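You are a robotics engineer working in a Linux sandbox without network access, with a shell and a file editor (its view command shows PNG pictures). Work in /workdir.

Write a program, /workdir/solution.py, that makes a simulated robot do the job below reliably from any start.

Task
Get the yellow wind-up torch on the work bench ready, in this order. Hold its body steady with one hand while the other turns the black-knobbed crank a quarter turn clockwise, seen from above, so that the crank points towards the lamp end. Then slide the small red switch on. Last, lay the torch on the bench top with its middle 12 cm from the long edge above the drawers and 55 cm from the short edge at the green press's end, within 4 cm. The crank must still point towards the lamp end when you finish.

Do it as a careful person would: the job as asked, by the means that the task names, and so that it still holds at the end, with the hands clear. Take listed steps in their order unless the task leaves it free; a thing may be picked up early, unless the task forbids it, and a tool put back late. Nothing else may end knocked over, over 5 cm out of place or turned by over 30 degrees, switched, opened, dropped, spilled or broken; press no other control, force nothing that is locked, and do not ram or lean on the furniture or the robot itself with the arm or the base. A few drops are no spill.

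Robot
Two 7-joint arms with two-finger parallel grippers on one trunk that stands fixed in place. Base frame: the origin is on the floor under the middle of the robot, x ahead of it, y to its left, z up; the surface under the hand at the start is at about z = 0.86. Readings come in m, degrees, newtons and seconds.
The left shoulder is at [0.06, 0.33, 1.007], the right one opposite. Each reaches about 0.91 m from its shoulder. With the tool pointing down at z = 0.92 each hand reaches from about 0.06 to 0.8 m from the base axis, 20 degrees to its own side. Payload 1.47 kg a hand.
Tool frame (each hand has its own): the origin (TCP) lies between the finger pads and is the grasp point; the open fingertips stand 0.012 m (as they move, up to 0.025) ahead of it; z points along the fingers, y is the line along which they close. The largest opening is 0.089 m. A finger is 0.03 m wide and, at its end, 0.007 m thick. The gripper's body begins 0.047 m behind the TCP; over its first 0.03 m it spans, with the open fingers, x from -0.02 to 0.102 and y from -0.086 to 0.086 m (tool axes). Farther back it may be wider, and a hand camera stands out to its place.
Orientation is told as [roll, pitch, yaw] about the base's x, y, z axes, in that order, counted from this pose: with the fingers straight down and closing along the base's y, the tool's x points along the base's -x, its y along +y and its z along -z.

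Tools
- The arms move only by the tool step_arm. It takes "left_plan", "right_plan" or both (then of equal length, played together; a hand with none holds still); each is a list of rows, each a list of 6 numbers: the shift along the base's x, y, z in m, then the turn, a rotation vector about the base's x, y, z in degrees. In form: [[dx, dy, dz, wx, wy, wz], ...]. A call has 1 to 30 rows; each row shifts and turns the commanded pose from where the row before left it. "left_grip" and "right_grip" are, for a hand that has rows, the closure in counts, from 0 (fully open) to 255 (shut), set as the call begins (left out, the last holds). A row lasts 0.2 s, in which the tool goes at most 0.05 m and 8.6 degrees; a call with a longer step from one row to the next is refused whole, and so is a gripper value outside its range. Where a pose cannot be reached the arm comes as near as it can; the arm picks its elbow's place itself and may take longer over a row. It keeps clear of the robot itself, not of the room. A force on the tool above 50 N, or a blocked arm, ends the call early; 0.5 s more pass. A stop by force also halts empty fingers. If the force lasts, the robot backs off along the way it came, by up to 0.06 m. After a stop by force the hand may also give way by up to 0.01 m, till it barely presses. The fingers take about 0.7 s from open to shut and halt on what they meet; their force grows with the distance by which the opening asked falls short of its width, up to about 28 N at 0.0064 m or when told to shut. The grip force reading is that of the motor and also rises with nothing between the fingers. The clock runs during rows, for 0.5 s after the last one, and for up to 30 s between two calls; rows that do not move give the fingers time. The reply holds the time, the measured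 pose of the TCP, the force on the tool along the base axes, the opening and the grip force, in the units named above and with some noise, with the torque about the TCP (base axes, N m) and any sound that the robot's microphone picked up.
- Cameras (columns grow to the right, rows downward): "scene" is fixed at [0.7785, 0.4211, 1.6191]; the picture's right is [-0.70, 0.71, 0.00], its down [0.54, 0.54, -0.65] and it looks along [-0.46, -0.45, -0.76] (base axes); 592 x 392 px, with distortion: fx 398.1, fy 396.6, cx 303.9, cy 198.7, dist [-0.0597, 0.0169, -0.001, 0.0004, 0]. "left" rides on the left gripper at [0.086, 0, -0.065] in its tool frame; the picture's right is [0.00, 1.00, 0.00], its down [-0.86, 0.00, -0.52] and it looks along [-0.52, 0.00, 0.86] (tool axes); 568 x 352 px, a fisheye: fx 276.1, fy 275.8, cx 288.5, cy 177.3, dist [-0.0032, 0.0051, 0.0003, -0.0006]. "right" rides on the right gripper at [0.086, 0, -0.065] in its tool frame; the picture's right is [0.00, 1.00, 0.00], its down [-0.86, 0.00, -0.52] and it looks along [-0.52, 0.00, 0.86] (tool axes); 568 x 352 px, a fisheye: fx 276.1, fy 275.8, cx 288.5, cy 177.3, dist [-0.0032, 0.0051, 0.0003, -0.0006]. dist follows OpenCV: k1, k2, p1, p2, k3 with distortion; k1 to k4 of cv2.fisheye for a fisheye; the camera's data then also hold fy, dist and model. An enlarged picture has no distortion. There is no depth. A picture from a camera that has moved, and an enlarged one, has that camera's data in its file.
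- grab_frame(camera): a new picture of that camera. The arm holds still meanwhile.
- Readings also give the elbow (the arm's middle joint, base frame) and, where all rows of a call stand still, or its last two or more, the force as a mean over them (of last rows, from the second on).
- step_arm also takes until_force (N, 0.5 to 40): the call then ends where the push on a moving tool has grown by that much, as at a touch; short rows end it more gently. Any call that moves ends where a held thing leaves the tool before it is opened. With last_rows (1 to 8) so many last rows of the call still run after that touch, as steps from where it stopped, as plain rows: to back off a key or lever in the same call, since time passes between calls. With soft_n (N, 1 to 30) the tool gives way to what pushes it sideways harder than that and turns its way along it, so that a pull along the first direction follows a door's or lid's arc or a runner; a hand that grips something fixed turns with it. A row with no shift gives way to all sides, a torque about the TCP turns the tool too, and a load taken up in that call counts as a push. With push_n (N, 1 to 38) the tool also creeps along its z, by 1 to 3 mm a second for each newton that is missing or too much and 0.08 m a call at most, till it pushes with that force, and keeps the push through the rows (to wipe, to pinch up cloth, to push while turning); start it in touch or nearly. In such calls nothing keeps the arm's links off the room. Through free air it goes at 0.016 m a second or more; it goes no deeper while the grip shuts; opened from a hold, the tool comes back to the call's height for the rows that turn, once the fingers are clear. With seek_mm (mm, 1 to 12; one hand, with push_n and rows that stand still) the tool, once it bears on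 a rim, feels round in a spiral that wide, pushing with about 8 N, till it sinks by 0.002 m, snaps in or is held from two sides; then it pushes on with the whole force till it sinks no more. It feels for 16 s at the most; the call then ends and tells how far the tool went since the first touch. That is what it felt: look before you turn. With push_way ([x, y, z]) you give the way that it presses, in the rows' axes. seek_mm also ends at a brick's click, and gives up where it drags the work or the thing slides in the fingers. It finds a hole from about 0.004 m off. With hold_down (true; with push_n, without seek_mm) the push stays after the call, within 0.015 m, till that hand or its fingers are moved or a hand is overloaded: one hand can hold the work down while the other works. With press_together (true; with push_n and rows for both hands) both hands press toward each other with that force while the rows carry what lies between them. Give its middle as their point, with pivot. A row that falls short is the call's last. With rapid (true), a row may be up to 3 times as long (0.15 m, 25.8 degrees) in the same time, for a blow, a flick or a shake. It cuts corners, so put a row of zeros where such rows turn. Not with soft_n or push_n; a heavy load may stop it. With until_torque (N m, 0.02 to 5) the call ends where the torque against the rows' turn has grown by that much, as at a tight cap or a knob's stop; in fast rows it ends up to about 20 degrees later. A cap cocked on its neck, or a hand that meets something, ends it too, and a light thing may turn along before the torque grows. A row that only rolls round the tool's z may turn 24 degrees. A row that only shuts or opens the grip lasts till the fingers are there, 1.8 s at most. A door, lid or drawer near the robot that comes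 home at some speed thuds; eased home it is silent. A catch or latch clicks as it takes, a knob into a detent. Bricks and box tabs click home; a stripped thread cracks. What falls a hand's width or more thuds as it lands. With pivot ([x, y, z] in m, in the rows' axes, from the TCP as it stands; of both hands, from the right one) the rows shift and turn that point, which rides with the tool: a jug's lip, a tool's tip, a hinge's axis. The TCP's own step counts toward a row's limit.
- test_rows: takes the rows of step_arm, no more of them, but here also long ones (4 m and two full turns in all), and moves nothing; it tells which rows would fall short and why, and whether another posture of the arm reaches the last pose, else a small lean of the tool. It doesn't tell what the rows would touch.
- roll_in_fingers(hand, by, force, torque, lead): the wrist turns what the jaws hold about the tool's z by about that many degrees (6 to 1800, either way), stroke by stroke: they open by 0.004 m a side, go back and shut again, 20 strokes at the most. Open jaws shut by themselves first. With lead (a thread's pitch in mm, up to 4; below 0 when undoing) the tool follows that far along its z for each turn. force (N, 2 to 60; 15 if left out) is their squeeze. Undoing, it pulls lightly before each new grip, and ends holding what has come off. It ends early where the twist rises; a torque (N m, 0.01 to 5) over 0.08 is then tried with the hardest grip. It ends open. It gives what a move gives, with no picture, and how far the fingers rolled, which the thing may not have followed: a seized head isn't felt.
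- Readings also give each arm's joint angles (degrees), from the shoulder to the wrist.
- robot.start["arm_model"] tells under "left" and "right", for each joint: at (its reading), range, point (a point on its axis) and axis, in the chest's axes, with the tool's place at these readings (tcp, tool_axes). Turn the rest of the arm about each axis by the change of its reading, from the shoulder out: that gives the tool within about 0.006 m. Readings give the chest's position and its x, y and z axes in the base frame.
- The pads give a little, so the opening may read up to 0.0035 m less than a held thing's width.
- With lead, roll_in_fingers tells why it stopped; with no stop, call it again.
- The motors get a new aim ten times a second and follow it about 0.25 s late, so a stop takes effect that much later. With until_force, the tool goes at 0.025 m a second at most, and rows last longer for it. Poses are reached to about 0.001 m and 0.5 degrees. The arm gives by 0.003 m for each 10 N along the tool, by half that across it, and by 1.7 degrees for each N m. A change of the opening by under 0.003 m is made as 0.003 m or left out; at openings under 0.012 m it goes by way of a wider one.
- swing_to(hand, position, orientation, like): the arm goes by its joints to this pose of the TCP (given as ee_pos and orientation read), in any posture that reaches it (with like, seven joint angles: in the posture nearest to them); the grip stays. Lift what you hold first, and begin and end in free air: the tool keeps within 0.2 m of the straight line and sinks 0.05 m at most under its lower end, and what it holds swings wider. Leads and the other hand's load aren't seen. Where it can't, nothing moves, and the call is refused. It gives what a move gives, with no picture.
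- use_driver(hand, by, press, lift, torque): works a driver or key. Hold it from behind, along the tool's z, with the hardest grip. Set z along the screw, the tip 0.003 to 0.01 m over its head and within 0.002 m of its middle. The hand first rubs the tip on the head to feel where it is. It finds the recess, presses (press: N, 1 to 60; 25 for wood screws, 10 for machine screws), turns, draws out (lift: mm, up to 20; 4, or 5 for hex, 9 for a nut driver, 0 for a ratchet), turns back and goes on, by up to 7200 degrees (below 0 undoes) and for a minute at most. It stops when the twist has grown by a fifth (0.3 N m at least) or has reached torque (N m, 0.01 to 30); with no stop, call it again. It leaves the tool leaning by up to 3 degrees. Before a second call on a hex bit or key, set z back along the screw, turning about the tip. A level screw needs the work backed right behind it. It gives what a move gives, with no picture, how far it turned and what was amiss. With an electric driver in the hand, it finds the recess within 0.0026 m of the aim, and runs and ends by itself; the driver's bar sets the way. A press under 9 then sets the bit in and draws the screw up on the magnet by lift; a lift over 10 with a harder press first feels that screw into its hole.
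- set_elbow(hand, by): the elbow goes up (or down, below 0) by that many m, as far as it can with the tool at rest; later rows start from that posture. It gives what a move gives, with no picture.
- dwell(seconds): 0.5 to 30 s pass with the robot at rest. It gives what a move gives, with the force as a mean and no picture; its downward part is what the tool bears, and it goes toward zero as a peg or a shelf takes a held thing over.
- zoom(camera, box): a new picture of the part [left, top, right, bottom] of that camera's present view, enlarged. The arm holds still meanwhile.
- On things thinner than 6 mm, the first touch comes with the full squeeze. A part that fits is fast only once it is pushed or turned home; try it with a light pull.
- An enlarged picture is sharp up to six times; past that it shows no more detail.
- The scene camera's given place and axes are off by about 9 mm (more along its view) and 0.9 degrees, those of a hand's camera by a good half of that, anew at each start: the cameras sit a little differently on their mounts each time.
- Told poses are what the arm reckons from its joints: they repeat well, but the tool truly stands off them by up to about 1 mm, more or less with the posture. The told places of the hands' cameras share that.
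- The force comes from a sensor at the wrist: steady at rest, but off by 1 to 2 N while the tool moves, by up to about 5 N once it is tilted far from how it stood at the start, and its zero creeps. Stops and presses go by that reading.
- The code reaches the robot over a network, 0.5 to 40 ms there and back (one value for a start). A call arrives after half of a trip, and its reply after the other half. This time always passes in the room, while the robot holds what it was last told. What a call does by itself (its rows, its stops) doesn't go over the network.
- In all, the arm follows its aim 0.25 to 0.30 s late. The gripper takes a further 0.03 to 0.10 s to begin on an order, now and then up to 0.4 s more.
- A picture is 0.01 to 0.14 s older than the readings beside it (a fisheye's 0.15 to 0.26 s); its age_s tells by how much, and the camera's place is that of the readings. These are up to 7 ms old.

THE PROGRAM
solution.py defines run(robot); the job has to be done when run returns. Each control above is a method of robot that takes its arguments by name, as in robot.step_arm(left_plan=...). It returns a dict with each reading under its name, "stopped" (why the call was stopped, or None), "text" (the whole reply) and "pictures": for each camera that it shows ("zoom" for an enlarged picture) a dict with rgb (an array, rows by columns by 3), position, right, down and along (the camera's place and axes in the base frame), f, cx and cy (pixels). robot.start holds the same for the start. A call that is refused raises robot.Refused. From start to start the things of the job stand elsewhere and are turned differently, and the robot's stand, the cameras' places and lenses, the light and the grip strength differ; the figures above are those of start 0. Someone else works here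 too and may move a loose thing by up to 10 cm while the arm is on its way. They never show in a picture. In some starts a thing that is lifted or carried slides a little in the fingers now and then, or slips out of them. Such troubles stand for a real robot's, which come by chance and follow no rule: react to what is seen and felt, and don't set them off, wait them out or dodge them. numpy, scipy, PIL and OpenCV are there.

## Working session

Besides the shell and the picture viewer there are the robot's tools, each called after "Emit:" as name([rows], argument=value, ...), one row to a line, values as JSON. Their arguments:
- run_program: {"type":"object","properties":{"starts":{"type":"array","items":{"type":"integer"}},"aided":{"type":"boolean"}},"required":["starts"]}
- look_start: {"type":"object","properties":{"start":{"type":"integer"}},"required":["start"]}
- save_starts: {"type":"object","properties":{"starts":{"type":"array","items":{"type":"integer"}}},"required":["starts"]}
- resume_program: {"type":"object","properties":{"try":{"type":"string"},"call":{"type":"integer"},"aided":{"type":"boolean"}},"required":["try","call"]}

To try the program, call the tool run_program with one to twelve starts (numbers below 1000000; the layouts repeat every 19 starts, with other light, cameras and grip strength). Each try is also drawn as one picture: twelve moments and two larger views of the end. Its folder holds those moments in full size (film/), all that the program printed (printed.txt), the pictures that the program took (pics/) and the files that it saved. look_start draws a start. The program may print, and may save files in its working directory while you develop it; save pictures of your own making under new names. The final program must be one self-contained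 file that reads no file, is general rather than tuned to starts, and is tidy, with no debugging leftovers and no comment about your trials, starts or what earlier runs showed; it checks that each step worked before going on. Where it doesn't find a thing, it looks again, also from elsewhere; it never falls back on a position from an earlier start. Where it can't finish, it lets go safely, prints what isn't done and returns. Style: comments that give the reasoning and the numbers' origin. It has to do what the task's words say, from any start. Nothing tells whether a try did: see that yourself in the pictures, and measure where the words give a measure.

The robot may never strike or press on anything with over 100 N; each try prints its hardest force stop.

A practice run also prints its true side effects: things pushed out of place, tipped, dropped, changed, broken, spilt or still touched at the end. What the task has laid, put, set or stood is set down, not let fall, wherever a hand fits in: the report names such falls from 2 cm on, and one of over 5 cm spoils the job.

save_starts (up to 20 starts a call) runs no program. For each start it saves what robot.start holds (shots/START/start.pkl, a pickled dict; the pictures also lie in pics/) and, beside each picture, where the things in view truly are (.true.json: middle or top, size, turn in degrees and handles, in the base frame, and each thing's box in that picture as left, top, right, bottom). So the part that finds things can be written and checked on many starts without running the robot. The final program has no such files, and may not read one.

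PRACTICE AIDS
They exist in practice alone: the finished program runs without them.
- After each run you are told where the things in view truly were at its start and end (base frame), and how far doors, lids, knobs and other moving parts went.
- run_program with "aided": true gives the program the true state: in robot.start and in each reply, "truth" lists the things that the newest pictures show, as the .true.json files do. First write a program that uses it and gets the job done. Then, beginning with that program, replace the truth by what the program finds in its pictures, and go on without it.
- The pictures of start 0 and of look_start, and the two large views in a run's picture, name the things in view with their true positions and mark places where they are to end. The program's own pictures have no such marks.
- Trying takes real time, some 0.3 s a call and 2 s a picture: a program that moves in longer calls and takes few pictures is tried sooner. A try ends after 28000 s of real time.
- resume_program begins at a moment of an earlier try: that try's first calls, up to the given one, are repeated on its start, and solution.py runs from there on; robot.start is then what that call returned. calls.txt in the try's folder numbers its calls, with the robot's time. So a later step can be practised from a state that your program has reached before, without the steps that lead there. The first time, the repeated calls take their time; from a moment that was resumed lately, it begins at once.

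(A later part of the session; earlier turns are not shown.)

Emit:
run_program(starts=[5,9,13,14,15,16,17,18], aided=true)

```text
start 5: the program ran to its end; ended at 188 s after 123 calls; force stops 0; side effects: none; picture: runs/012_start5/film.png
truly, at the start (base frame, m): wind-up torch middle [0.482, 0.088, 0.883], turned -107.0 degrees; torch crank middle [0.449, 0.069, 0.917], turned to 0.0 degrees (shut 0.0, open 360.0); torch switch middle [0.484, 0.124, 0.904], slid to -0.0 (shut 0.0, open 0.012); bench top top [0.994, 0.491, 0.86], turned 45.0 degrees
truly, at the end (base frame, m): wind-up torch middle [0.668, 0.173, 0.883], turned 45.0 degrees; torch crank middle [0.669, 0.174, 0.917], turned to 89.4 degrees (shut 0.0, open 360.0); torch switch middle [0.64, 0.151, 0.904], slid to 0.012 (shut 0.0, open 0.012); bench top top [0.994, 0.491, 0.86], turned 45.0 degrees; kitchen scale tare button middle [0.629, -0.424, 0.879], slid to -0.0 (shut 0.0, open 0.002)
truly, parts that move: torch crank turns from 0 (shut) to 360 (open) degrees: 0 at the start, -9.8 to 89.4 on the way, 89.4 at the end; torch switch slides from 0 (shut) to 12 (open) mm: -0 at the start, -0 to 12 on the way, 12 at the end; kitchen scale tare button slides from 0 (shut) to 2 (open) mm: -0 at the start, -0 to -0 on the way, -0 at the end; bench far right top drawer slides from 0 (shut) to 347 (open) mm: 0 at the start, 0 to 0 on the way, 0 at the end; bench far right second drawer slides from 0 (shut) to 347 (open) mm: 0 at the start, 0 to 0 on the way, 0 at the end; print button slides from 0 (shut) to 3 (open) mm: -0 at the start, -0 to -0 on the way, -0 at the end; label word dial turns from -60 (shut) to 60 (open) degrees: -0 at the start, -0 to -0 on the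 way, -0 at the end
Done: switch on, crank 0 degrees off the lamp, middle 12.0 cm from the long edge and 55.0 cm from the short one.

start 9: the program ran to its end; ended at 253 s after 182 calls; force stops 0; side effects: none; picture: runs/012_start9/film.png
truly, at the start (base frame, m): wind-up torch middle [0.449, 0.03, 0.883], turned 78.0 degrees; torch crank middle [0.48, 0.052, 0.917], turned to 0.0 degrees (shut 0.0, open 360.0); torch switch middle [0.45, -0.006, 0.904], slid to -0.0 (shut 0.0, open 0.012); bench top top [0.958, 0.527, 0.86], turned 45.0 degrees; kitchen scale tare button middle [0.593, -0.388, 0.879], slid to -0.0 (shut 0.0, open 0.002)
truly, at the end (base frame, m): wind-up torch middle [0.64, 0.209, 0.883], turned 45.0 degrees; torch crank middle [0.642, 0.209, 0.917], turned to 86.6 degrees (shut 0.0, open 360.0); torch switch middle [0.612, 0.187, 0.904], slid to 0.012 (shut 0.0, open 0.012); bench top top [0.958, 0.527, 0.86], turned 45.0 degrees; kitchen scale tare button middle [0.593, -0.388, 0.879], slid to -0.0 (shut 0.0, open 0.002)
truly, parts that move: torch crank turns from 0 (shut) to 360 (open) degrees: 0 at the start, -1.2 to 87.1 on the way, 86.6 at the end; torch switch slides from 0 (shut) to 12 (open) mm: -0 at the start, -0 to 12 on the way, 12 at the end; kitchen scale tare button slides from 0 (shut) to 2 (open) mm: -0 at the start, -0 to -0 on the way, -0 at the end; bench far right top drawer slides from 0 (shut) to 347 (open) mm: 0 at the start, 0 to 0 on the way, 0 at the end; press ram slides from 0 (shut) to 80 (open) mm: -0 at the start, -0 to -0 on the way, -0 at the end; print button slides from 0 (shut) to 3 (open) mm: -0 at the start, -0 to -0 on the way, -0 at the end; label word dial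 turns from -60 (shut) to 60 (open) degrees: -0 at the start, -0 to -0 on the way, -0 at the end
Done: switch on, crank 3 degrees off the lamp, middle 12.0 cm from the long edge and 55.1 cm from the short one.

start 13: the program ran to its end; ended at 180 s after 115 calls; force stops 0; side effects: none; picture: runs/012_start13/film.png
truly, at the start (base frame, m): wind-up torch middle [0.314, -0.082, 0.883], turned -19.0 degrees; torch crank middle [0.331, -0.116, 0.917], turned to 0.0 degrees (shut 0.0, open 360.0); torch switch middle [0.278, -0.078, 0.904], slid to -0.0 (shut 0.0, open 0.012); bench top top [0.923, 0.491, 0.86], turned 45.0 degrees; kitchen scale tare button middle [0.558, -0.424, 0.879], slid to -0.0 (shut 0.0, open 0.002)
truly, at the end (base frame, m): wind-up torch middle [0.612, 0.173, 0.883], turned 44.0 degrees; torch crank middle [0.614, 0.174, 0.917], turned to 89.2 degrees (shut 0.0, open 360.0); torch switch middle [0.584, 0.151, 0.904], slid to 0.012 (shut 0.0, open 0.012); bench top top [0.923, 0.491, 0.86], turned 45.0 degrees; kitchen scale tare button middle [0.558, -0.424, 0.879], slid to -0.0 (shut 0.0, open 0.002)
truly, parts that move: torch crank turns from 0 (shut) to 360 (open) degrees: 0 at the start, -0.1 to 89.4 on the way, 89.2 at the end; torch switch slides from 0 (shut) to 12 (open) mm: -0 at the start, -0 to 12 on the way, 12 at the end; kitchen scale tare button slides from 0 (shut) to 2 (open) mm: -0 at the start, -0 to -0 on the way, -0 at the end; bench far right top drawer slides from 0 (shut) to 347 (open) mm: 0 at the start, 0 to 0 on the way, 0 at the end; press ram slides from 0 (shut) to 80 (open) mm: -0 at the start, -0 to -0 on the way, -0 at the end; battery test button slides from 0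 (shut) to 3 (open) mm: -0 at the start, -0 to -0 on the way, -0 at the end; print button slides from 0 (shut) to 3 (open) mm: -0 at the start, -0 to -0 on the way, -0 at the end; label word dial turns from -60 (shut) to 60 (open) degrees: -0 at the start, -0 to -0 on the way, -0 at the end
Done: switch on, crank 0 degrees off the lamp, middle 12.1 cm from the long edge and 55.1 cm from the short one.

start 14: the program ran to its end; ended at 174 s after 110 calls; force stops 0; side effects: none; picture: runs/012_start14/film.png
truly, at the start (base frame, m): wind-up torch middle [0.473, 0.049, 0.883], turned 49.0 degrees; torch crank middle [0.511, 0.053, 0.917], turned to 0.0 degrees (shut 0.0, open 360.0); torch switch middle [0.456, 0.017, 0.904], slid to 0.0 (shut 0.0, open 0.012); bench top top [0.923, 0.491, 0.86], turned 45.0 degrees
truly, at the end (base frame, m): wind-up torch middle [0.605, 0.171, 0.883], turned 45.0 degrees; torch crank middle [0.606, 0.172, 0.917], turned to 89.7 degrees (shut 0.0, open 360.0); torch switch middle [0.577, 0.149, 0.904], slid to 0.012 (shut 0.0, open 0.012); bench top top [0.923, 0.491, 0.86], turned 45.0 degrees; kitchen scale tare button middle [0.558, -0.424, 0.879], slid to -0.0 (shut 0.0, open 0.002)
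truly, parts that move: torch crank turns from 0 (shut) to 360 (open) degrees: 0 at the start, -0.1 to 89.7 on the way, 89.7 at the end; torch switch slides from 0 (shut) to 12 (open) mm: 0 at the start, 0 to 12 on the way, 12 at the end; kitchen scale tare button slides from 0 (shut) to 2 (open) mm: -0 at the start, -0 to -0 on the way, -0 at the end; bench far right top drawer slides from 0 (shut) to 347 (open) mm: 0 at the start, 0 to 0 on the way, 0 at the end; press ram slides from 0 (shut) to 80 (open) mm: -0 at the start, -0 to -0 on the way, -0 at the end; print button slides from 0 (shut) to 3 (open) mm: -0 at the start, -0 to -0 on the way, -0 at the end; label word dial turns from -60 (shut) to 60 (open) degrees: -0 at the start, -0 to -0 on the way, -0 at the end; battery test button slides from 0 (shut) to 3 (open) mm: -0 at the start, -0 to -0 on the way, -0 at the end
Done: switch on, crank 0 degrees off the lamp, middle 12.0 cm from the long edge and 55.0 cm from the short one.

start 15: the program ran to its end; ended at 173 s after 112 calls; force stops 0; side effects: none; picture: runs/012_start15/film.png
truly, at the start (base frame, m): wind-up torch middle [0.366, -0.123, 0.883], turned 26.0 degrees; torch crank middle [0.402, -0.134, 0.917], turned to 0.0 degrees (shut 0.0, open 360.0); torch switch middle [0.338, -0.146, 0.904], slid to -0.0 (shut 0.0, open 0.012); bench top top [0.958, 0.527, 0.86], turned 45.0 degrees
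truly, at the end (base frame, m): wind-up torch middle [0.632, 0.204, 0.883], turned 46.0 degrees; torch crank middle [0.633, 0.206, 0.917], turned to 90.8 degrees (shut 0.0, open 360.0); torch switch middle [0.604, 0.182, 0.904], slid to 0.012 (shut 0.0, open 0.012); bench top top [0.958, 0.527, 0.86], turned 45.0 degrees; kitchen scale tare button middle [0.593, -0.388, 0.879], slid to -0.0 (shut 0.0, open 0.002)
truly, parts that move: torch crank turns from 0 (shut) to 360 (open) degrees: 0 at the start, 0 to 90.9 on the way, 90.8 at the end; torch switch slides from 0 (shut) to 12 (open) mm: -0 at the start, -0 to 12 on the way, 12 at the end; kitchen scale tare button slides from 0 (shut) to 2 (open) mm: -0 at the start, -0 to -0 on the way, -0 at the end; bench far right top drawer slides from 0 (shut) to 347 (open) mm: 0 at the start, 0 to 0 on the way, 0 at the end; bench far right second drawer slides from 0 (shut) to 347 (open) mm: 0 at the start, 0 to 0 on the way, 0 at the end; print button slides from 0 (shut) to 3 (open) mm: -0 at the start, -0 to -0 on the way, -0 at the end; label word dial turns from -60 (shut) to 60 (open) degrees: -0 at the start, -0 to -0 on the way, -0 at the end
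Done: switch on, crank 1 degrees off the lamp, middle 12.2 cm from the long edge and 55.0 cm from the short one.

start 16: the program ran to its end; ended at 176 s after 114 calls; force stops 0; side effects: none; picture: runs/012_start16/film.png
truly, at the start (base frame, m): wind-up torch middle [0.342, -0.035, 0.883], turned -163.0 degrees; torch crank middle [0.308, -0.019, 0.917], turned to 0.0 degrees (shut 0.0, open 360.0); torch switch middle [0.373, -0.017, 0.904], slid to -0.0 (shut 0.0, open 0.012); bench top top [0.923, 0.491, 0.86], turned 45.0 degrees
truly, at the end (base frame, m): wind-up torch middle [0.602, 0.183, 0.883], turned 45.0 degrees; torch crank middle [0.603, 0.184, 0.917], turned to 89.2 degrees (shut 0.0, open 360.0); torch switch middle [0.574, 0.16, 0.904], slid to 0.012 (shut 0.0, open 0.012); bench top top [0.923, 0.491, 0.86], turned 45.0 degrees; kitchen scale tare button middle [0.558, -0.424, 0.879], slid to -0.0 (shut 0.0, open 0.002)
truly, parts that move: torch crank turns from 0 (shut) to 360 (open) degrees: 0 at the start, -11 to 89.2 on the way, 89.2 at the end; torch switch slides from 0 (shut) to 12 (open) mm: -0 at the start, -0 to 12 on the way, 12 at the end; kitchen scale tare button slides from 0 (shut) to 2 (open) mm: -0 at the start, -0 to -0 on the way, -0 at the end; bench far right top drawer slides from 0 (shut) to 347 (open) mm: 0 at the start, 0 to 0 on the way, 0 at the end; press ram slides from 0 (shut) to 80 (open) mm: -0 at the start, -0 to -0 on the way, -0 at the end; print button slides from 0 (shut) to 3 (open) mm: -0 at the start, -0 to -0 on the way, -0 at the end; label word dial turns from -60 (shut) to 60 (open) degrees: -0 at the start, -0 to -0 on the way, -0 at the end
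Done: switch on, crank 1 degrees off the lamp, middle 12.0 cm from the long edge and 54.9 cm from the short one.

start 17: the program ran to its end; ended at 178 s after 111 calls; force stops 0; side effects: none; picture: runs/012_start17/film.png
truly, at the start (base frame, m): wind-up torch middle [0.36, -0.086, 0.883], turned -48.0 degrees; torch crank middle [0.359, -0.124, 0.917], turned to 0.0 degrees (shut 0.0, open 360.0); torch switch middle [0.33, -0.066, 0.904], slid to -0.0 (shut 0.0, open 0.012); bench top top [0.923, 0.491, 0.86], turned 45.0 degrees
truly, at the end (base frame, m): wind-up torch middle [0.603, 0.166, 0.883], turned 46.0 degrees; torch crank middle [0.604, 0.167, 0.917], turned to 88.8 degrees (shut 0.0, open 360.0); torch switch middle [0.575, 0.143, 0.904], slid to 0.012 (shut 0.0, open 0.012); bench top top [0.923, 0.491, 0.86], turned 45.0 degrees; kitchen scale tare button middle [0.558, -0.424, 0.879], slid to -0.0 (shut 0.0, open 0.002)
truly, parts that move: torch crank turns from 0 (shut) to 360 (open) degrees: 0 at the start, -1.2 to 88.9 on the way, 88.8 at the end; torch switch slides from 0 (shut) to 12 (open) mm: -0 at the start, -0 to 12 on the way, 12 at the end; kitchen scale tare button slides from 0 (shut) to 2 (open) mm: -0 at the start, -0 to -0 on the way, -0 at the end; bench far right top drawer slides from 0 (shut) to 347 (open) mm: 0 at the start, 0 to 0 on the way, 0 at the end; press ram slides from 0 (shut) to 80 (open) mm: -0 at the start, -0 to -0 on the way, -0 at the end; print button slides from 0 (shut) to 3 (open) mm: -0 at the start, -0 to -0 on the way, -0 at the end; label word dial turns from -60 (shut) to 60 (open) degrees: -0 at the start, -0 to -0 on the way, -0 at the end
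Done: switch on, crank 2 degrees off the lamp, middle 12.0 cm from the long edge and 55.0 cm from the short one.

start 18: the program ran to its end; ended at 184 s after 117 calls; force stops 0; side effects: none; picture: runs/012_start18/film.png
truly, at the start (base frame, m): wind-up torch middle [0.478, 0.137, 0.883], turned -100.0 degrees; torch crank middle [0.448, 0.115, 0.917], turned to 0.0 degrees (shut 0.0, open 360.0); torch switch middle [0.476, 0.174, 0.904], slid to -0.0 (shut 0.0, open 0.012); bench top top [0.958, 0.527, 0.86], turned 45.0 degrees
truly, at the end (base frame, m): wind-up torch middle [0.632, 0.217, 0.883], turned 45.0 degrees; torch crank middle [0.633, 0.218, 0.917], turned to 89.3 degrees (shut 0.0, open 360.0); torch switch middle [0.604, 0.195, 0.904], slid to 0.012 (shut 0.0, open 0.012); bench top top [0.958, 0.527, 0.86], turned 45.0 degrees; kitchen scale tare button middle [0.593, -0.388, 0.879], slid to -0.0 (shut 0.0, open 0.002)
truly, parts that move: torch crank turns from 0 (shut) to 360 (open) degrees: 0 at the start, -0.4 to 89.6 on the way, 89.3 at the end; torch switch slides from 0 (shut) to 12 (open) mm: -0 at the start, -0 to 12 on the way, 12 at the end; kitchen scale tare button slides from 0 (shut) to 2 (open) mm: -0 at the start, -0 to -0 on the way, -0 at the end; bench far right top drawer slides from 0 (shut) to 347 (open) mm: 0 at the start, 0 to 0 on the way, 0 at the end; print button slides from 0 (shut) to 3 (open) mm: -0 at the start, -0 to -0 on the way, -0 at the end; label word dial turns from -60 (shut) to 60 (open) degrees: -0 at the start, -0 to -0 on the way, -0 at the end
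Done: switch on, crank 0 degrees off the lamp, middle 12.0 cm from the long edge and 54.9 cm from the short one.
```

```bash
cd /workdir; ls; ls runs | tail -20; wc -l src/*.py; cat build.sh; python3 dev/report.py 012
```

```text
build.sh
dev
pics
runs
shots
solution.py
src
start0
view
008_start8
008_start9
009_start6
010_start1
010_start10
010_start11
010_start12
010_start2
010_start5
010_start6
010_start9
011_start5
012_start13
012_start14
012_start15
012_start16
012_start17
012_start18
012_start5
012_start9
   56 src/bench.py
  352 src/job.py
   98 src/motion.py
  307 src/vision.py
  813 total
#!/bin/bash
# build.sh [dev]
cd /workdir
cat src/vision.py src/bench.py src/motion.py src/job.py > solution.py
[ "$1" = dev ] && cat dev/logwrap.py >> solution.py
python3 -c "import ast;ast.parse(open('/workdir/solution.py').read())" && wc -l solution.py
012_start5 grasps 2 tail 1 search 0 cal 6 crank ['0.5'] F 92.7 pushes 1 F 5.0 insp 4 [82, 7, -58, 141, 93, 57, -138]
       49.7: stopped in row 7 (left hand): the force on the tool changed by as much as was asked; the commanded pose now li
      TEXT right hand out of reach, approached as far as the arm can: row 1
      TEXT left hand out of reach, approached as far as the arm can: row 1
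      TEXT right hand out of reach, approached as far as the arm can: row 1
      TEXT right hand out of reach, approached as far as the arm can: row 1
      TEXT left hand out of reach, approached as far as the arm can: row 1
012_start9 grasps 5 tail 1 search 0 cal 6 crank ['2.5'] F 92.9 pushes 1 F 5.0 insp 4 [61, 1, -37, 144, 90, 53, -138]
       38.0: stopped in row 7 (left hand): the force on the tool changed by as much as was asked; the commanded pose now li
       215.2: stopped in row 8 (left hand): the force on the tool changed by as much as was asked; the commanded pose now li
      TEXT right hand out of reach, approached as far as the arm can: row 1
      TEXT left hand out of reach, approached as far as the arm can: row 1
      TEXT right hand out of reach, approached as far as the arm can: row 1
      TEXT right hand out of reach, approached as far as the arm can: row 1
      TEXT left hand out of reach, approached as far as the arm can: row 1
012_start13 grasps 2 tail 1 search 0 cal 6 crank ['0.4'] F 93.9 pushes 1 F 4.5 insp 4 [71, 1, -48, 144, 90, 53, -138]
      TEXT right hand out of reach, approached as far as the arm can: row 1
      TEXT left hand out of reach, approached as far as the arm can: row 1
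      TEXT right hand out of reach, approached as far as the arm can: row 1
      TEXT right hand out of reach, approached as far as the arm can: row 1
      TEXT left hand out of reach, approached as far as the arm can: row 1
012_start14 grasps 2 tail 1 search 0 cal 6 crank ['0.2'] F 93.9 pushes 1 F 4.1 insp 4 [74, 1, -50, 144, 90, 53, -138]
      TEXT right hand out of reach, approached as far as the arm can: row 1
      TEXT left hand out of reach, approached as far as the arm can: row 1
      TEXT right hand out of reach, approached as far as the arm can: row 1
      TEXT right hand out of reach, approached as far as the arm can: row 1
      TEXT left hand out of reach, approached as far as the arm can: row 1
012_start15 grasps 2 tail 1 search 0 cal 6 crank ['-0.7'] F 91.9 pushes 1 F 5.3 insp 4 [36, 1, -13, 144, 90, 53, -139]
      TEXT right hand out of reach, approached as far as the arm can: row 1
      TEXT left hand out of reach, approached as far as the arm can: row 1
      TEXT right hand out of reach, approached as far as the arm can: row 1
      TEXT right hand out of reach, approached as far as the arm can: row 1
      TEXT left hand out of reach, approached as far as the arm can: row 1
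012_start16 grasps 2 tail 1 search 0 cal 6 crank ['0.6'] F 93.3 pushes 1 F 8.1 insp 4 [35, 0, -13, 144, 88, 54, -139]
       39.5: stopped in row 8 (left hand): the force on the tool changed by as much as was asked; the commanded pose now li
      TEXT right hand out of reach, approached as far as the arm can: row 1
      TEXT left hand out of reach, approached as far as the arm can: row 1
      TEXT right hand out of reach, approached as far as the arm can: row 1
      TEXT right hand out of reach, approached as far as the arm can: row 1
      TEXT left hand out of reach, approached as far as the arm can: row 1
012_start17 grasps 2 tail 1 search 0 cal 6 crank ['1.1'] F 92.3 pushes 1 F 3.3 insp 4 [69, 2, -46, 144, 90, 54, -138]
      TEXT right hand out of reach, approached as far as the arm can: row 1
      TEXT left hand out of reach, approached as far as the arm can: row 1
      TEXT right hand out of reach, approached as far as the arm can: row 1
      TEXT right hand out of reach, approached as far as the arm can: row 1
      TEXT left hand out of reach, approached as far as the arm can: row 1
012_start18 grasps 2 tail 1 search 0 cal 6 crank ['0.7'] F 95.7 pushes 1 F 3.9 insp 4 [48, 0, -24, 145, 92, 52, -139]
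      TEXT right hand out of reach, approached as far as the arm can: row 1
      TEXT left hand out of reach, approached as far as the arm can: row 1
      TEXT right hand out of reach, approached as far as the arm can: row 1
      TEXT right hand out of reach, approached as far as the arm can: row 1
      TEXT left hand out of reach, approached as far as the arm can: row 1
```

```bash
cd /workdir; cat src/job.py
```

```text
# ---------------------------------------------------------------------------- the job

FROM_SHORT_EDGE, FROM_LONG_EDGE = 0.55, 0.12
TRIES = 4
TOUCH = 6.0  # ends a guarded move; three times the force reading's error in motion
FIRM = 15.0  # the most that is put on the torch; 9 cm from the left hand it nears what that holds

# Both arms have reach to spare here, the right one even when it leans away from the robot.
WORK_SPOT, WORK_YAW = np.array([0.40, -0.04, 0.0]), 90.0

# Where the left TCP goes on the torch. From above: between switch and crank, the palm 7 mm
# over the knob. On the tail: leaning 60 degrees, which leaves the top free; the fingers then
# pass 12 mm under the crank and end 6 mm over the bench.
TOP_GRIP = np.array([-0.010, 0.0, 0.038])
TAIL_GRIP, TAIL_LEAN = np.array([0.057, 0.0, 0.031]), 60.0
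LIFT = 0.018  # enough to clear the bench, and little to fall if the torch slips

CRANK_TOLERANCE = 7.0  # the knob is then 5 mm off the middle line; the cameras read it to 1.5 mm
BLADE_WIDTH = 0.031    # of the shut fingers' end, which is 12 mm thick


class Job:
    def __init__(self, robot):
        self.robot = robot
        readings = dict(robot.start)
        self.left, self.right = Hand(robot, "left", readings), Hand(robot, "right", readings)
        self.bench_z = BENCH_Z
        self.torch = self.bench = None
        self.lifted = False
        self.crank_done = self.switch_done = self.laid = False

    # ------------------------------------------------------------------------ finding

    def note(self, seen):
        """Take over where the torch was seen; it lies on the bench, whose height is known."""
        self.torch = replace(seen, pos=np.array([*seen.pos[:2], self.bench_z]))

    def overviews(self, hand):
        """Views from high up: ahead of the robot, to either side, and with the hand turned."""
        for x, y, yaw in ((0.35, 0.0, 0), (0.30, -0.15, 0), (0.45, 0.15, 20), (0.45, 0.0, hand.mid_yaw)):
            hand.move(np.array([*hand.pos[:2], max(hand.pos[2], self.bench_z + 0.2)]))
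            hand.move(np.array([x, y, self.bench_z + 0.36]), [0, 0, yaw])
            yield hand.look()

    def find_scene(self):
        """Find the torch roughly, and the bench's corner."""
        pictures = [self.robot.start["pictures"][side] for side in ("right", "left")]
        for view in chain((View(p, p["position"]) for p in pictures), self.overviews(self.left)):
            seen, _ = find_torch(view, self.bench_z)
            if seen:
                self.note(seen)
            if self.torch:
                self.bench = find_bench(view, self.torch.pos)
            if self.bench:
                return
        raise Unfinished("I can't find the " + ("bench's edges" if self.torch else "torch"))

    def search(self, hand):
        """Find the torch again after it has gone from where it was."""
        for view in self.overviews(hand):
            seen, _ = find_torch(view, self.bench_z)
            if seen:
                return self.note(seen)
        raise Unfinished("I have lost sight of the torch")

    def glance(self, hand, yaw, lean=0.0, aim=MIDDLE, gap=0.125):
        """One look, with the fingers pointing at a point of the torch from a gap away."""
        angles = [0, lean, yaw]
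        hand.move(self.torch.place(aim) - gap * tool_axes(angles)[:, 2], angles)
        return find_torch(hand.look(), self.bench_z)

    def observe(self, hand, *stance):
        """Measure the torch from close by, following it if it isn't where it was."""
        for _ in range(TRIES):
            expected = self.torch
            seen, _ = self.glance(hand, *stance)
            if seen is None:
                self.search(hand)
                continue
            self.note(seen)
            if np.linalg.norm(self.torch.pos - expected.pos) < 0.025:
                return seen
        raise Unfinished("I can't get a clear view of the torch")

    def inspect(self, hand):
        """Read crank and switch. From the lamp end neither hides the other."""
        for turn, lean, gap in ((0, -10, 0.125), (35, -20, 0.15), (70, -20, 0.15), (-20, -20, 0.15)):
            seen, shares = self.glance(hand, self.torch.yaw + turn, lean, MIDDLE, gap)
            if seen and min(shares["knob"], shares["switch"]) > 0.5:
                self.note(seen)
                self.crank_done = abs(seen.crank) < CRANK_TOLERANCE
                self.switch_done = seen.slide > SWITCH_TRAVEL - 0.0015
                return
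        raise Unfinished("I can't make out the crank and the switch")

    def calibrate(self, hand, stances):
        """Find where the camera truly sits on the hand, from views round the torch.

        An error of the mount turns with the hand while the torch stays, so least squares
        tell the two apart. Views that disagree mean that the torch was moved meanwhile.
        """
        for _ in range(TRIES):
            rows, seen = [], []
            for stance in stances:
                seen.append(self.observe(hand, *stance).pos)
                rows.append(np.hstack([np.eye(3), -hand.axes]))
            rows, seen = np.vstack(rows), np.concatenate(seen)
            # The views give the bench's height to 3 mm; the told one is better if it agrees.
            height = np.linalg.lstsq(rows, seen, rcond=None)[0][2]
            height = BENCH_Z if abs(height - BENCH_Z) < 0.008 else height
            rows, seen = np.delete(rows, 2, axis=1), seen - rows[:, 2] * height
            fit = np.linalg.lstsq(rows, seen, rcond=None)[0]
            if np.abs(rows @ fit - seen).max() < 0.003:
                hand.mount = hand.mount + fit[2:]
                self.bench_z = height
                return self.note(replace(self.torch, pos=fit[:2]))
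            stances = stances[::-1]
        raise Unfinished("the views of the torch don't agree")

    def lies_at(self, place, yaw, within):
        return np.linalg.norm((self.torch.pos - place)[:2]) < within and abs(wrap(self.torch.yaw - yaw)) < 10

    # ------------------------------------------------------------------------ holding

    def grasp(self, point, lean, gap, flip=0):
        """One try at shutting the left hand on the body; flip turns the hand end for end."""
        hand, expected = self.left, self.torch
        self.observe(hand, expected.yaw + flip, lean, point, gap)
        if not self.lies_at(expected.pos, expected.yaw, 0.025):
            return False
        target, angles = self.torch.place(point), [0, lean, self.torch.yaw + flip]
        outside = target - gap * tool_axes(angles)[:, 2]
        if not hand.reach(outside, angles):
            return False
        if not hand.move(target, angles, STEADY, until_force=TOUCH):
            # A last look between the open fingers: someone may have moved it on the way in.
            seen, shares = fit_outline(hand.look(), self.torch, (4, 2.5, 1.5))
            if shares["body"] > 0.35 and np.linalg.norm(seen.pos - self.torch.pos) < 0.006:
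                hand.grip(0)
                if self.holding():
                    return True
                hand.grip(FULL_OPENING)
        hand.move(outside, pace=STEADY)
        return False

    def holding(self):
        """The pads give by up to 3.5 mm, so the opening may read that much less."""
        return -0.005 < self.left.width - BODY_WIDTH < 0.003

    def set_down(self):
        """Lower the torch till the bench bears it.

        A firm press levels it if it has tipped in the fingers.
        """
        if self.holding():
            low = np.array([*self.left.pos[:2], self.bench_z + TOP_GRIP[2] - 0.002])
            self.left.move(low, pace=CREEP, until_force=FIRM)
        self.lifted = False

    def release(self):
        self.left.grip(FULL_OPENING)
        self.left.back_off(0.07)

    def carry(self, goal, yaw, within):
        """Bring the torch's middle to a place on the bench, and see that it lies there."""
        hand = self.left
        for _ in range(2 * TRIES):
            if self.lies_at(goal, yaw, within):
                return
            # The camera belongs at the lamp end, unless the wrist would come near its stop.
            flip = 0 if abs(wrap(self.torch.yaw - hand.mid_yaw)) < 135 else 180
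            if not self.grasp(TOP_GRIP, 0, 0.065, flip):
                continue
            # A call ends by itself if the torch leaves the fingers.
            self.lifted = True
            if not hand.move(hand.pos + LIFT * UP, pace=(0.005, 2)) and self.holding():
                target = Torch(np.array([*goal[:2], self.bench_z + LIFT]), yaw).place(TOP_GRIP)
                hand.move(target, [0, 0, yaw + flip], STEADY)
            self.set_down()
            self.release()
            under_hand = hand.angles[2] - flip
            self.note(replace(self.torch, pos=hand.pos - about_z(under_hand) @ TOP_GRIP, yaw=wrap(under_hand)))
            self.observe(hand, hand.angles[2])
        raise Unfinished("I can't carry the torch")

    def set_square(self):
        """Set the torch where both hands can work on it, well in from both edges."""
        along, inward = self.bench.distances(WORK_SPOT)
        self.carry(self.bench.point(max(along, 0.15), np.clip(inward, 0.10, 0.18)), WORK_YAW, 0.025)

    def hold_tail(self):
        for _ in range(TRIES):
            self.set_square()
            if self.grasp(TAIL_GRIP, TAIL_LEAN, 0.09):
                return
        raise Unfinished("I can't take hold of the torch's tail")

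    # ------------------------------------------------------------------------ crank and switch

    def come_in(self, tips, angles):
        """Bring the right fingertips to a point: from above, the last 3 cm along the fingers."""
        if not self.holding():
            raise Unfinished("the left hand has lost its hold")
        hand, ahead = self.right, tool_axes(angles)[:, 2]
        target = tips - TIPS_AHEAD * ahead
        outside = target - 0.03 * ahead
        hand.move(outside + 0.06 * UP, angles)
        return hand.reach(outside, angles) and not hand.move(target, angles, STEADY, until_force=TOUCH)

    def lead_knob(self):
        """Take the gripped knob round the axle till the crank points at the lamp.

        Together the arms give by over 1 mm for each newton of drag, some 10 degrees of the
        crank in all. Their readings show it, so the knob is led on by what is still missing.
        The hand turns with the crank: the knob doesn't spin freely between the pads.
        """
        left, right = self.left, self.right
        to_axle = left.axes.T @ (self.torch.place(CRANK_AXLE) - left.pos)
        to_lamp = left.axes.T @ heading(self.torch.yaw + 180)
        for _ in range(TRIES):
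            axle = left.pos + left.axes @ to_axle
            knob = right.pos + TIPS_AHEAD * right.axes[:, 2]
            missing = wrap(bearing(knob - axle) - bearing(left.axes @ to_lamp))
            count = int(abs(missing) / 4) + 1  # rows of 4 degrees at most
            if abs(missing) < 1 or right.step([[0, 0, 0, 0, 0, -missing / count]] * count,
                                              pivot=(axle - right.pos).tolist()):
                return

    def turn_crank(self):
        hand = self.right
        loose = KNOB_WIDTH + 0.018  # opened no wider, the fingers stay clear of the left ones
        for _ in range(TRIES):
            if not -30 < self.torch.crank < 110:
                raise Unfinished("the crank stands where the hand can't take it")
            # Pads across the knob's way and 6 mm over the arm. Leaning 25 degrees away from
            # the axle keeps the hand clear of the left one's camera.
            tips = self.torch.place([CRANK_RADIUS, 0, KNOB_FOOT + 0.006], "knob")
            hand.grip(loose)
            if self.come_in(tips, [0, -25, self.torch.yaw + self.torch.crank]):
                hand.grip(0)
                if abs(hand.width - KNOB_WIDTH) < 0.005:
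                    self.lead_knob()
                hand.grip(loose)
            hand.back_off(0.04)
            hand.grip(FULL_OPENING)
            self.inspect(hand)
            if abs(self.torch.crank) < CRANK_TOLERANCE / 2:
                break
        if not self.crank_done:
            raise Unfinished("the crank doesn't come to point at the lamp")

    def push_switch(self, distance):
        """Push so far, then on by the arms' give: till the switch has clicked or the push is firm."""
        hand, way = self.right, heading(self.torch.yaw + 90)
        start, at_rest = hand.pos, hand.force
        hand.move(start + distance * way, pace=CREEP, until_force=FIRM)
        for _ in range(10):
            clicked = "click" in hand.readings["text"]
            if np.linalg.norm(hand.force - at_rest) > FIRM or hand.move(hand.pos + 0.002 * way, pace=CREEP) or clicked:
                break
        hand.move(start, pace=STEADY)

    def slide_switch(self):
        """Push the switch with the narrow side of the shut fingers, between lamp and knob."""
        hand, run_up = self.right, 0.006
        for _ in range(TRIES):
            # Leaning 15 degrees towards the lamp keeps the fingers' thicker part off the knob;
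            # their lowest corner is then 2.5 mm over the body and 5 mm under the switch's top.
            behind = SWITCH_WIDTH / 2 + run_up + BLADE_WIDTH / 2
            tips = self.torch.place(SWITCH_OFF + [0, -behind, SWITCH_TOP - 0.0033])
            hand.grip(0)
            if self.come_in(tips, [-15, 0, self.torch.yaw + 90]):
                self.push_switch(run_up + SWITCH_TRAVEL)
            hand.back_off(0.06)
            hand.grip(FULL_OPENING)
            self.inspect(hand)
            if self.switch_done:
                return
        raise Unfinished("the switch doesn't slide on")

    # ------------------------------------------------------------------------ the whole

    def work_controls(self):
        self.hold_tail()
        self.inspect(self.right)
        if not self.crank_done:
            self.turn_crank()
        if not self.switch_done:
            self.slide_switch()
        if not self.crank_done:  # nudged by the push on the switch
            self.turn_crank()
        self.right.park()
        self.release()

    def lay_down(self):
        """Lay the torch along the long edge; the edges are found to 16 mm of the 40 allowed."""
        goal = self.bench.point(FROM_SHORT_EDGE, FROM_LONG_EDGE)
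        yaw = bearing(self.bench.along)
        self.carry(goal, yaw, 0.012)
        self.inspect(self.left)
        self.laid = self.lies_at(goal, yaw, 0.018)

    def do(self):
        self.right.park()
        self.find_scene()
        # Stances are (yaw, lean): two opposite ones tell the level error, a leaning one the height.
        self.calibrate(self.left, [(0, 0), (90, 30), (180, 0)])
        self.set_square()
        self.left.park()
        self.calibrate(self.right, [(-90, 30), (-180, 0), (-270, 0)])
        self.right.park()
        for _ in range(TRIES):
            if not (self.crank_done and self.switch_done):
                self.laid = False
                self.work_controls()
            self.lay_down()
            if self.crank_done and self.switch_done and self.laid:
                return self.left.park()
        raise Unfinished("the torch doesn't stay as it should")

    def let_go(self):
        """Leave the torch on the bench and draw both hands clear."""
        if self.lifted:
            self.set_down()
        for hand in (self.right, self.left):
            if hand.pos[2] < self.bench_z + 0.12:
                # Only a hand on the knob or the body has to open; shut fingers come out as they are.
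                if hand.width > 0.01:
                    hand.grip(min(hand.width + 0.03, FULL_OPENING))
                hand.back_off(0.08)
            hand.park()

    def left_to_do(self):
        steps = {"turning the crank": self.crank_done, "sliding the switch on": self.switch_done,
                 "laying the torch in its place": self.laid}
        return ", ".join(step for step, done in steps.items() if not done)


def run(robot):
    job = Job(robot)
    try:
        job.do()
    except (Unfinished, robot.Refused) as why:
        print(f"Stopped: {why}. Not done: {job.left_to_do() or 'nothing'}.")
        with suppress(robot.Refused):
            job.let_go()
    else:
        along, inward = job.bench.distances(job.torch.pos)
        print(f"Done: switch on, crank {abs(job.torch.crank):.0f} degrees off the lamp, middle "
              f"{100 * inward:.1f} cm from the long edge and {100 * along:.1f} cm from the short one.")
```

```bash
cd /workdir; cat src/motion.py
```

```text
# ---------------------------------------------------------------------------- moving

FULL_OPENING = 0.0888
TIPS_AHEAD = 0.025  # of the TCP, with the fingers shut or nearly
# What a row may shift and turn. The robot allows 0.05 m and 8.6 degrees.
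BRISK, STEADY, CREEP = (0.04, 7.5), (0.015, 5.0), (0.0015, 2.0)


class Hand:
    """One arm, moved along straight lines, with the camera that rides on it."""

    def __init__(self, robot, side, readings):
        self.robot, self.side, self.readings = robot, side, readings
        # The last joint's travel is centred on this yaw before the robot and spans 350 degrees.
        self.mid_yaw = 135.0 if side == "left" else -135.0
        self.mount = self.axes.T @ (robot.start["pictures"][side]["position"] - self.pos)

    @property
    def pos(self):
        return np.array(self.readings[self.side + "_ee_pos"])

    @property
    def angles(self):
        roll, pitch, yaw = self.readings[self.side + "_orientation"]
        return np.array([roll, pitch, self.unwound(yaw)])

    @property
    def axes(self):
        return tool_axes(self.angles)

    @property
    def width(self):
        return self.readings[self.side + "_width"]

    @property
    def force(self):
        return np.array(self.readings[self.side + "_ft_force"])

    def unwound(self, yaw):
        """The same heading, counted so that the wrist never turns through its stop."""
        return self.mid_yaw + wrap(yaw - self.mid_yaw)

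    def step(self, rows, **options):
        """Play rows, 30 to a call. Gives the reason if they were cut short."""
        for first in range(0, len(rows), 30):
            reply = self.robot.step_arm(**{self.side + "_plan": rows[first:first + 30]}, **options)
            self.readings.update(reply)
            if reply["stopped"]:
                return reply["stopped"]
        return None

    def move(self, pos, angles=None, pace=BRISK, **options):
        """Go straight to a pose, turning evenly on the way. Gives the reason if stopped."""
        start = self.angles
        shift = pos - self.pos
        turn = np.zeros(3) if angles is None else [*angles[:2], self.unwound(angles[2])] - start
        count = int(max(np.linalg.norm(shift) / pace[0], np.linalg.norm(turn) / pace[1])) + 1
        axes = [tool_axes(start + share * turn) for share in np.linspace(0, 1, count + 1)]
        turns = [Rotation.from_matrix(after @ before.T).as_rotvec(degrees=True)
                 for before, after in zip(axes, axes[1:])]
        return self.step([[*(shift / count).tolist(), *turn.tolist()] for turn in turns], **options)

    def reach(self, pos, angles):
        """Go exactly to a pose in free air. Tells whether the hand got there."""
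        for _ in range(3):
            if self.move(pos, angles):
                return False
            twist = Rotation.from_matrix(self.axes @ tool_axes(angles).T).magnitude()
            if np.linalg.norm(self.pos - pos) < 0.002 and np.degrees(twist) < 1.5:
                return True
        return False

    def back_off(self, distance):
        """Draw the fingers straight back."""
        self.move(self.pos - distance * self.axes[:, 2], pace=STEADY)

    def grip(self, opening):
        counts = round(255 * (1 - opening / FULL_OPENING))
        self.step([[0.0] * 6] * 2, **{self.side + "_grip": counts})

    def park(self):
        """Stand high on the hand's own side, out of the other's way."""
        side = np.sign(self.mid_yaw)
        self.move(np.array([0.3, 0.45 * side, 1.17]), [0, 0, self.mid_yaw])
        # The elbow drifts sideways as the arm works; at its highest it is clear of everything.
        self.readings.update(self.robot.set_elbow(hand=self.side, by=0.2))

    def look(self):
        """A view taken at rest: the picture is a quarter second older than the readings."""
        for _ in range(4):
            before = self.pos
            self.readings.update(self.robot.dwell(seconds=0.5))
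            if np.linalg.norm(self.pos - before) < 0.0005:
                break
        picture = self.robot.grab_frame(camera=self.side)["pictures"][self.side]
        return View(picture, self.pos + self.axes @ self.mount)
```

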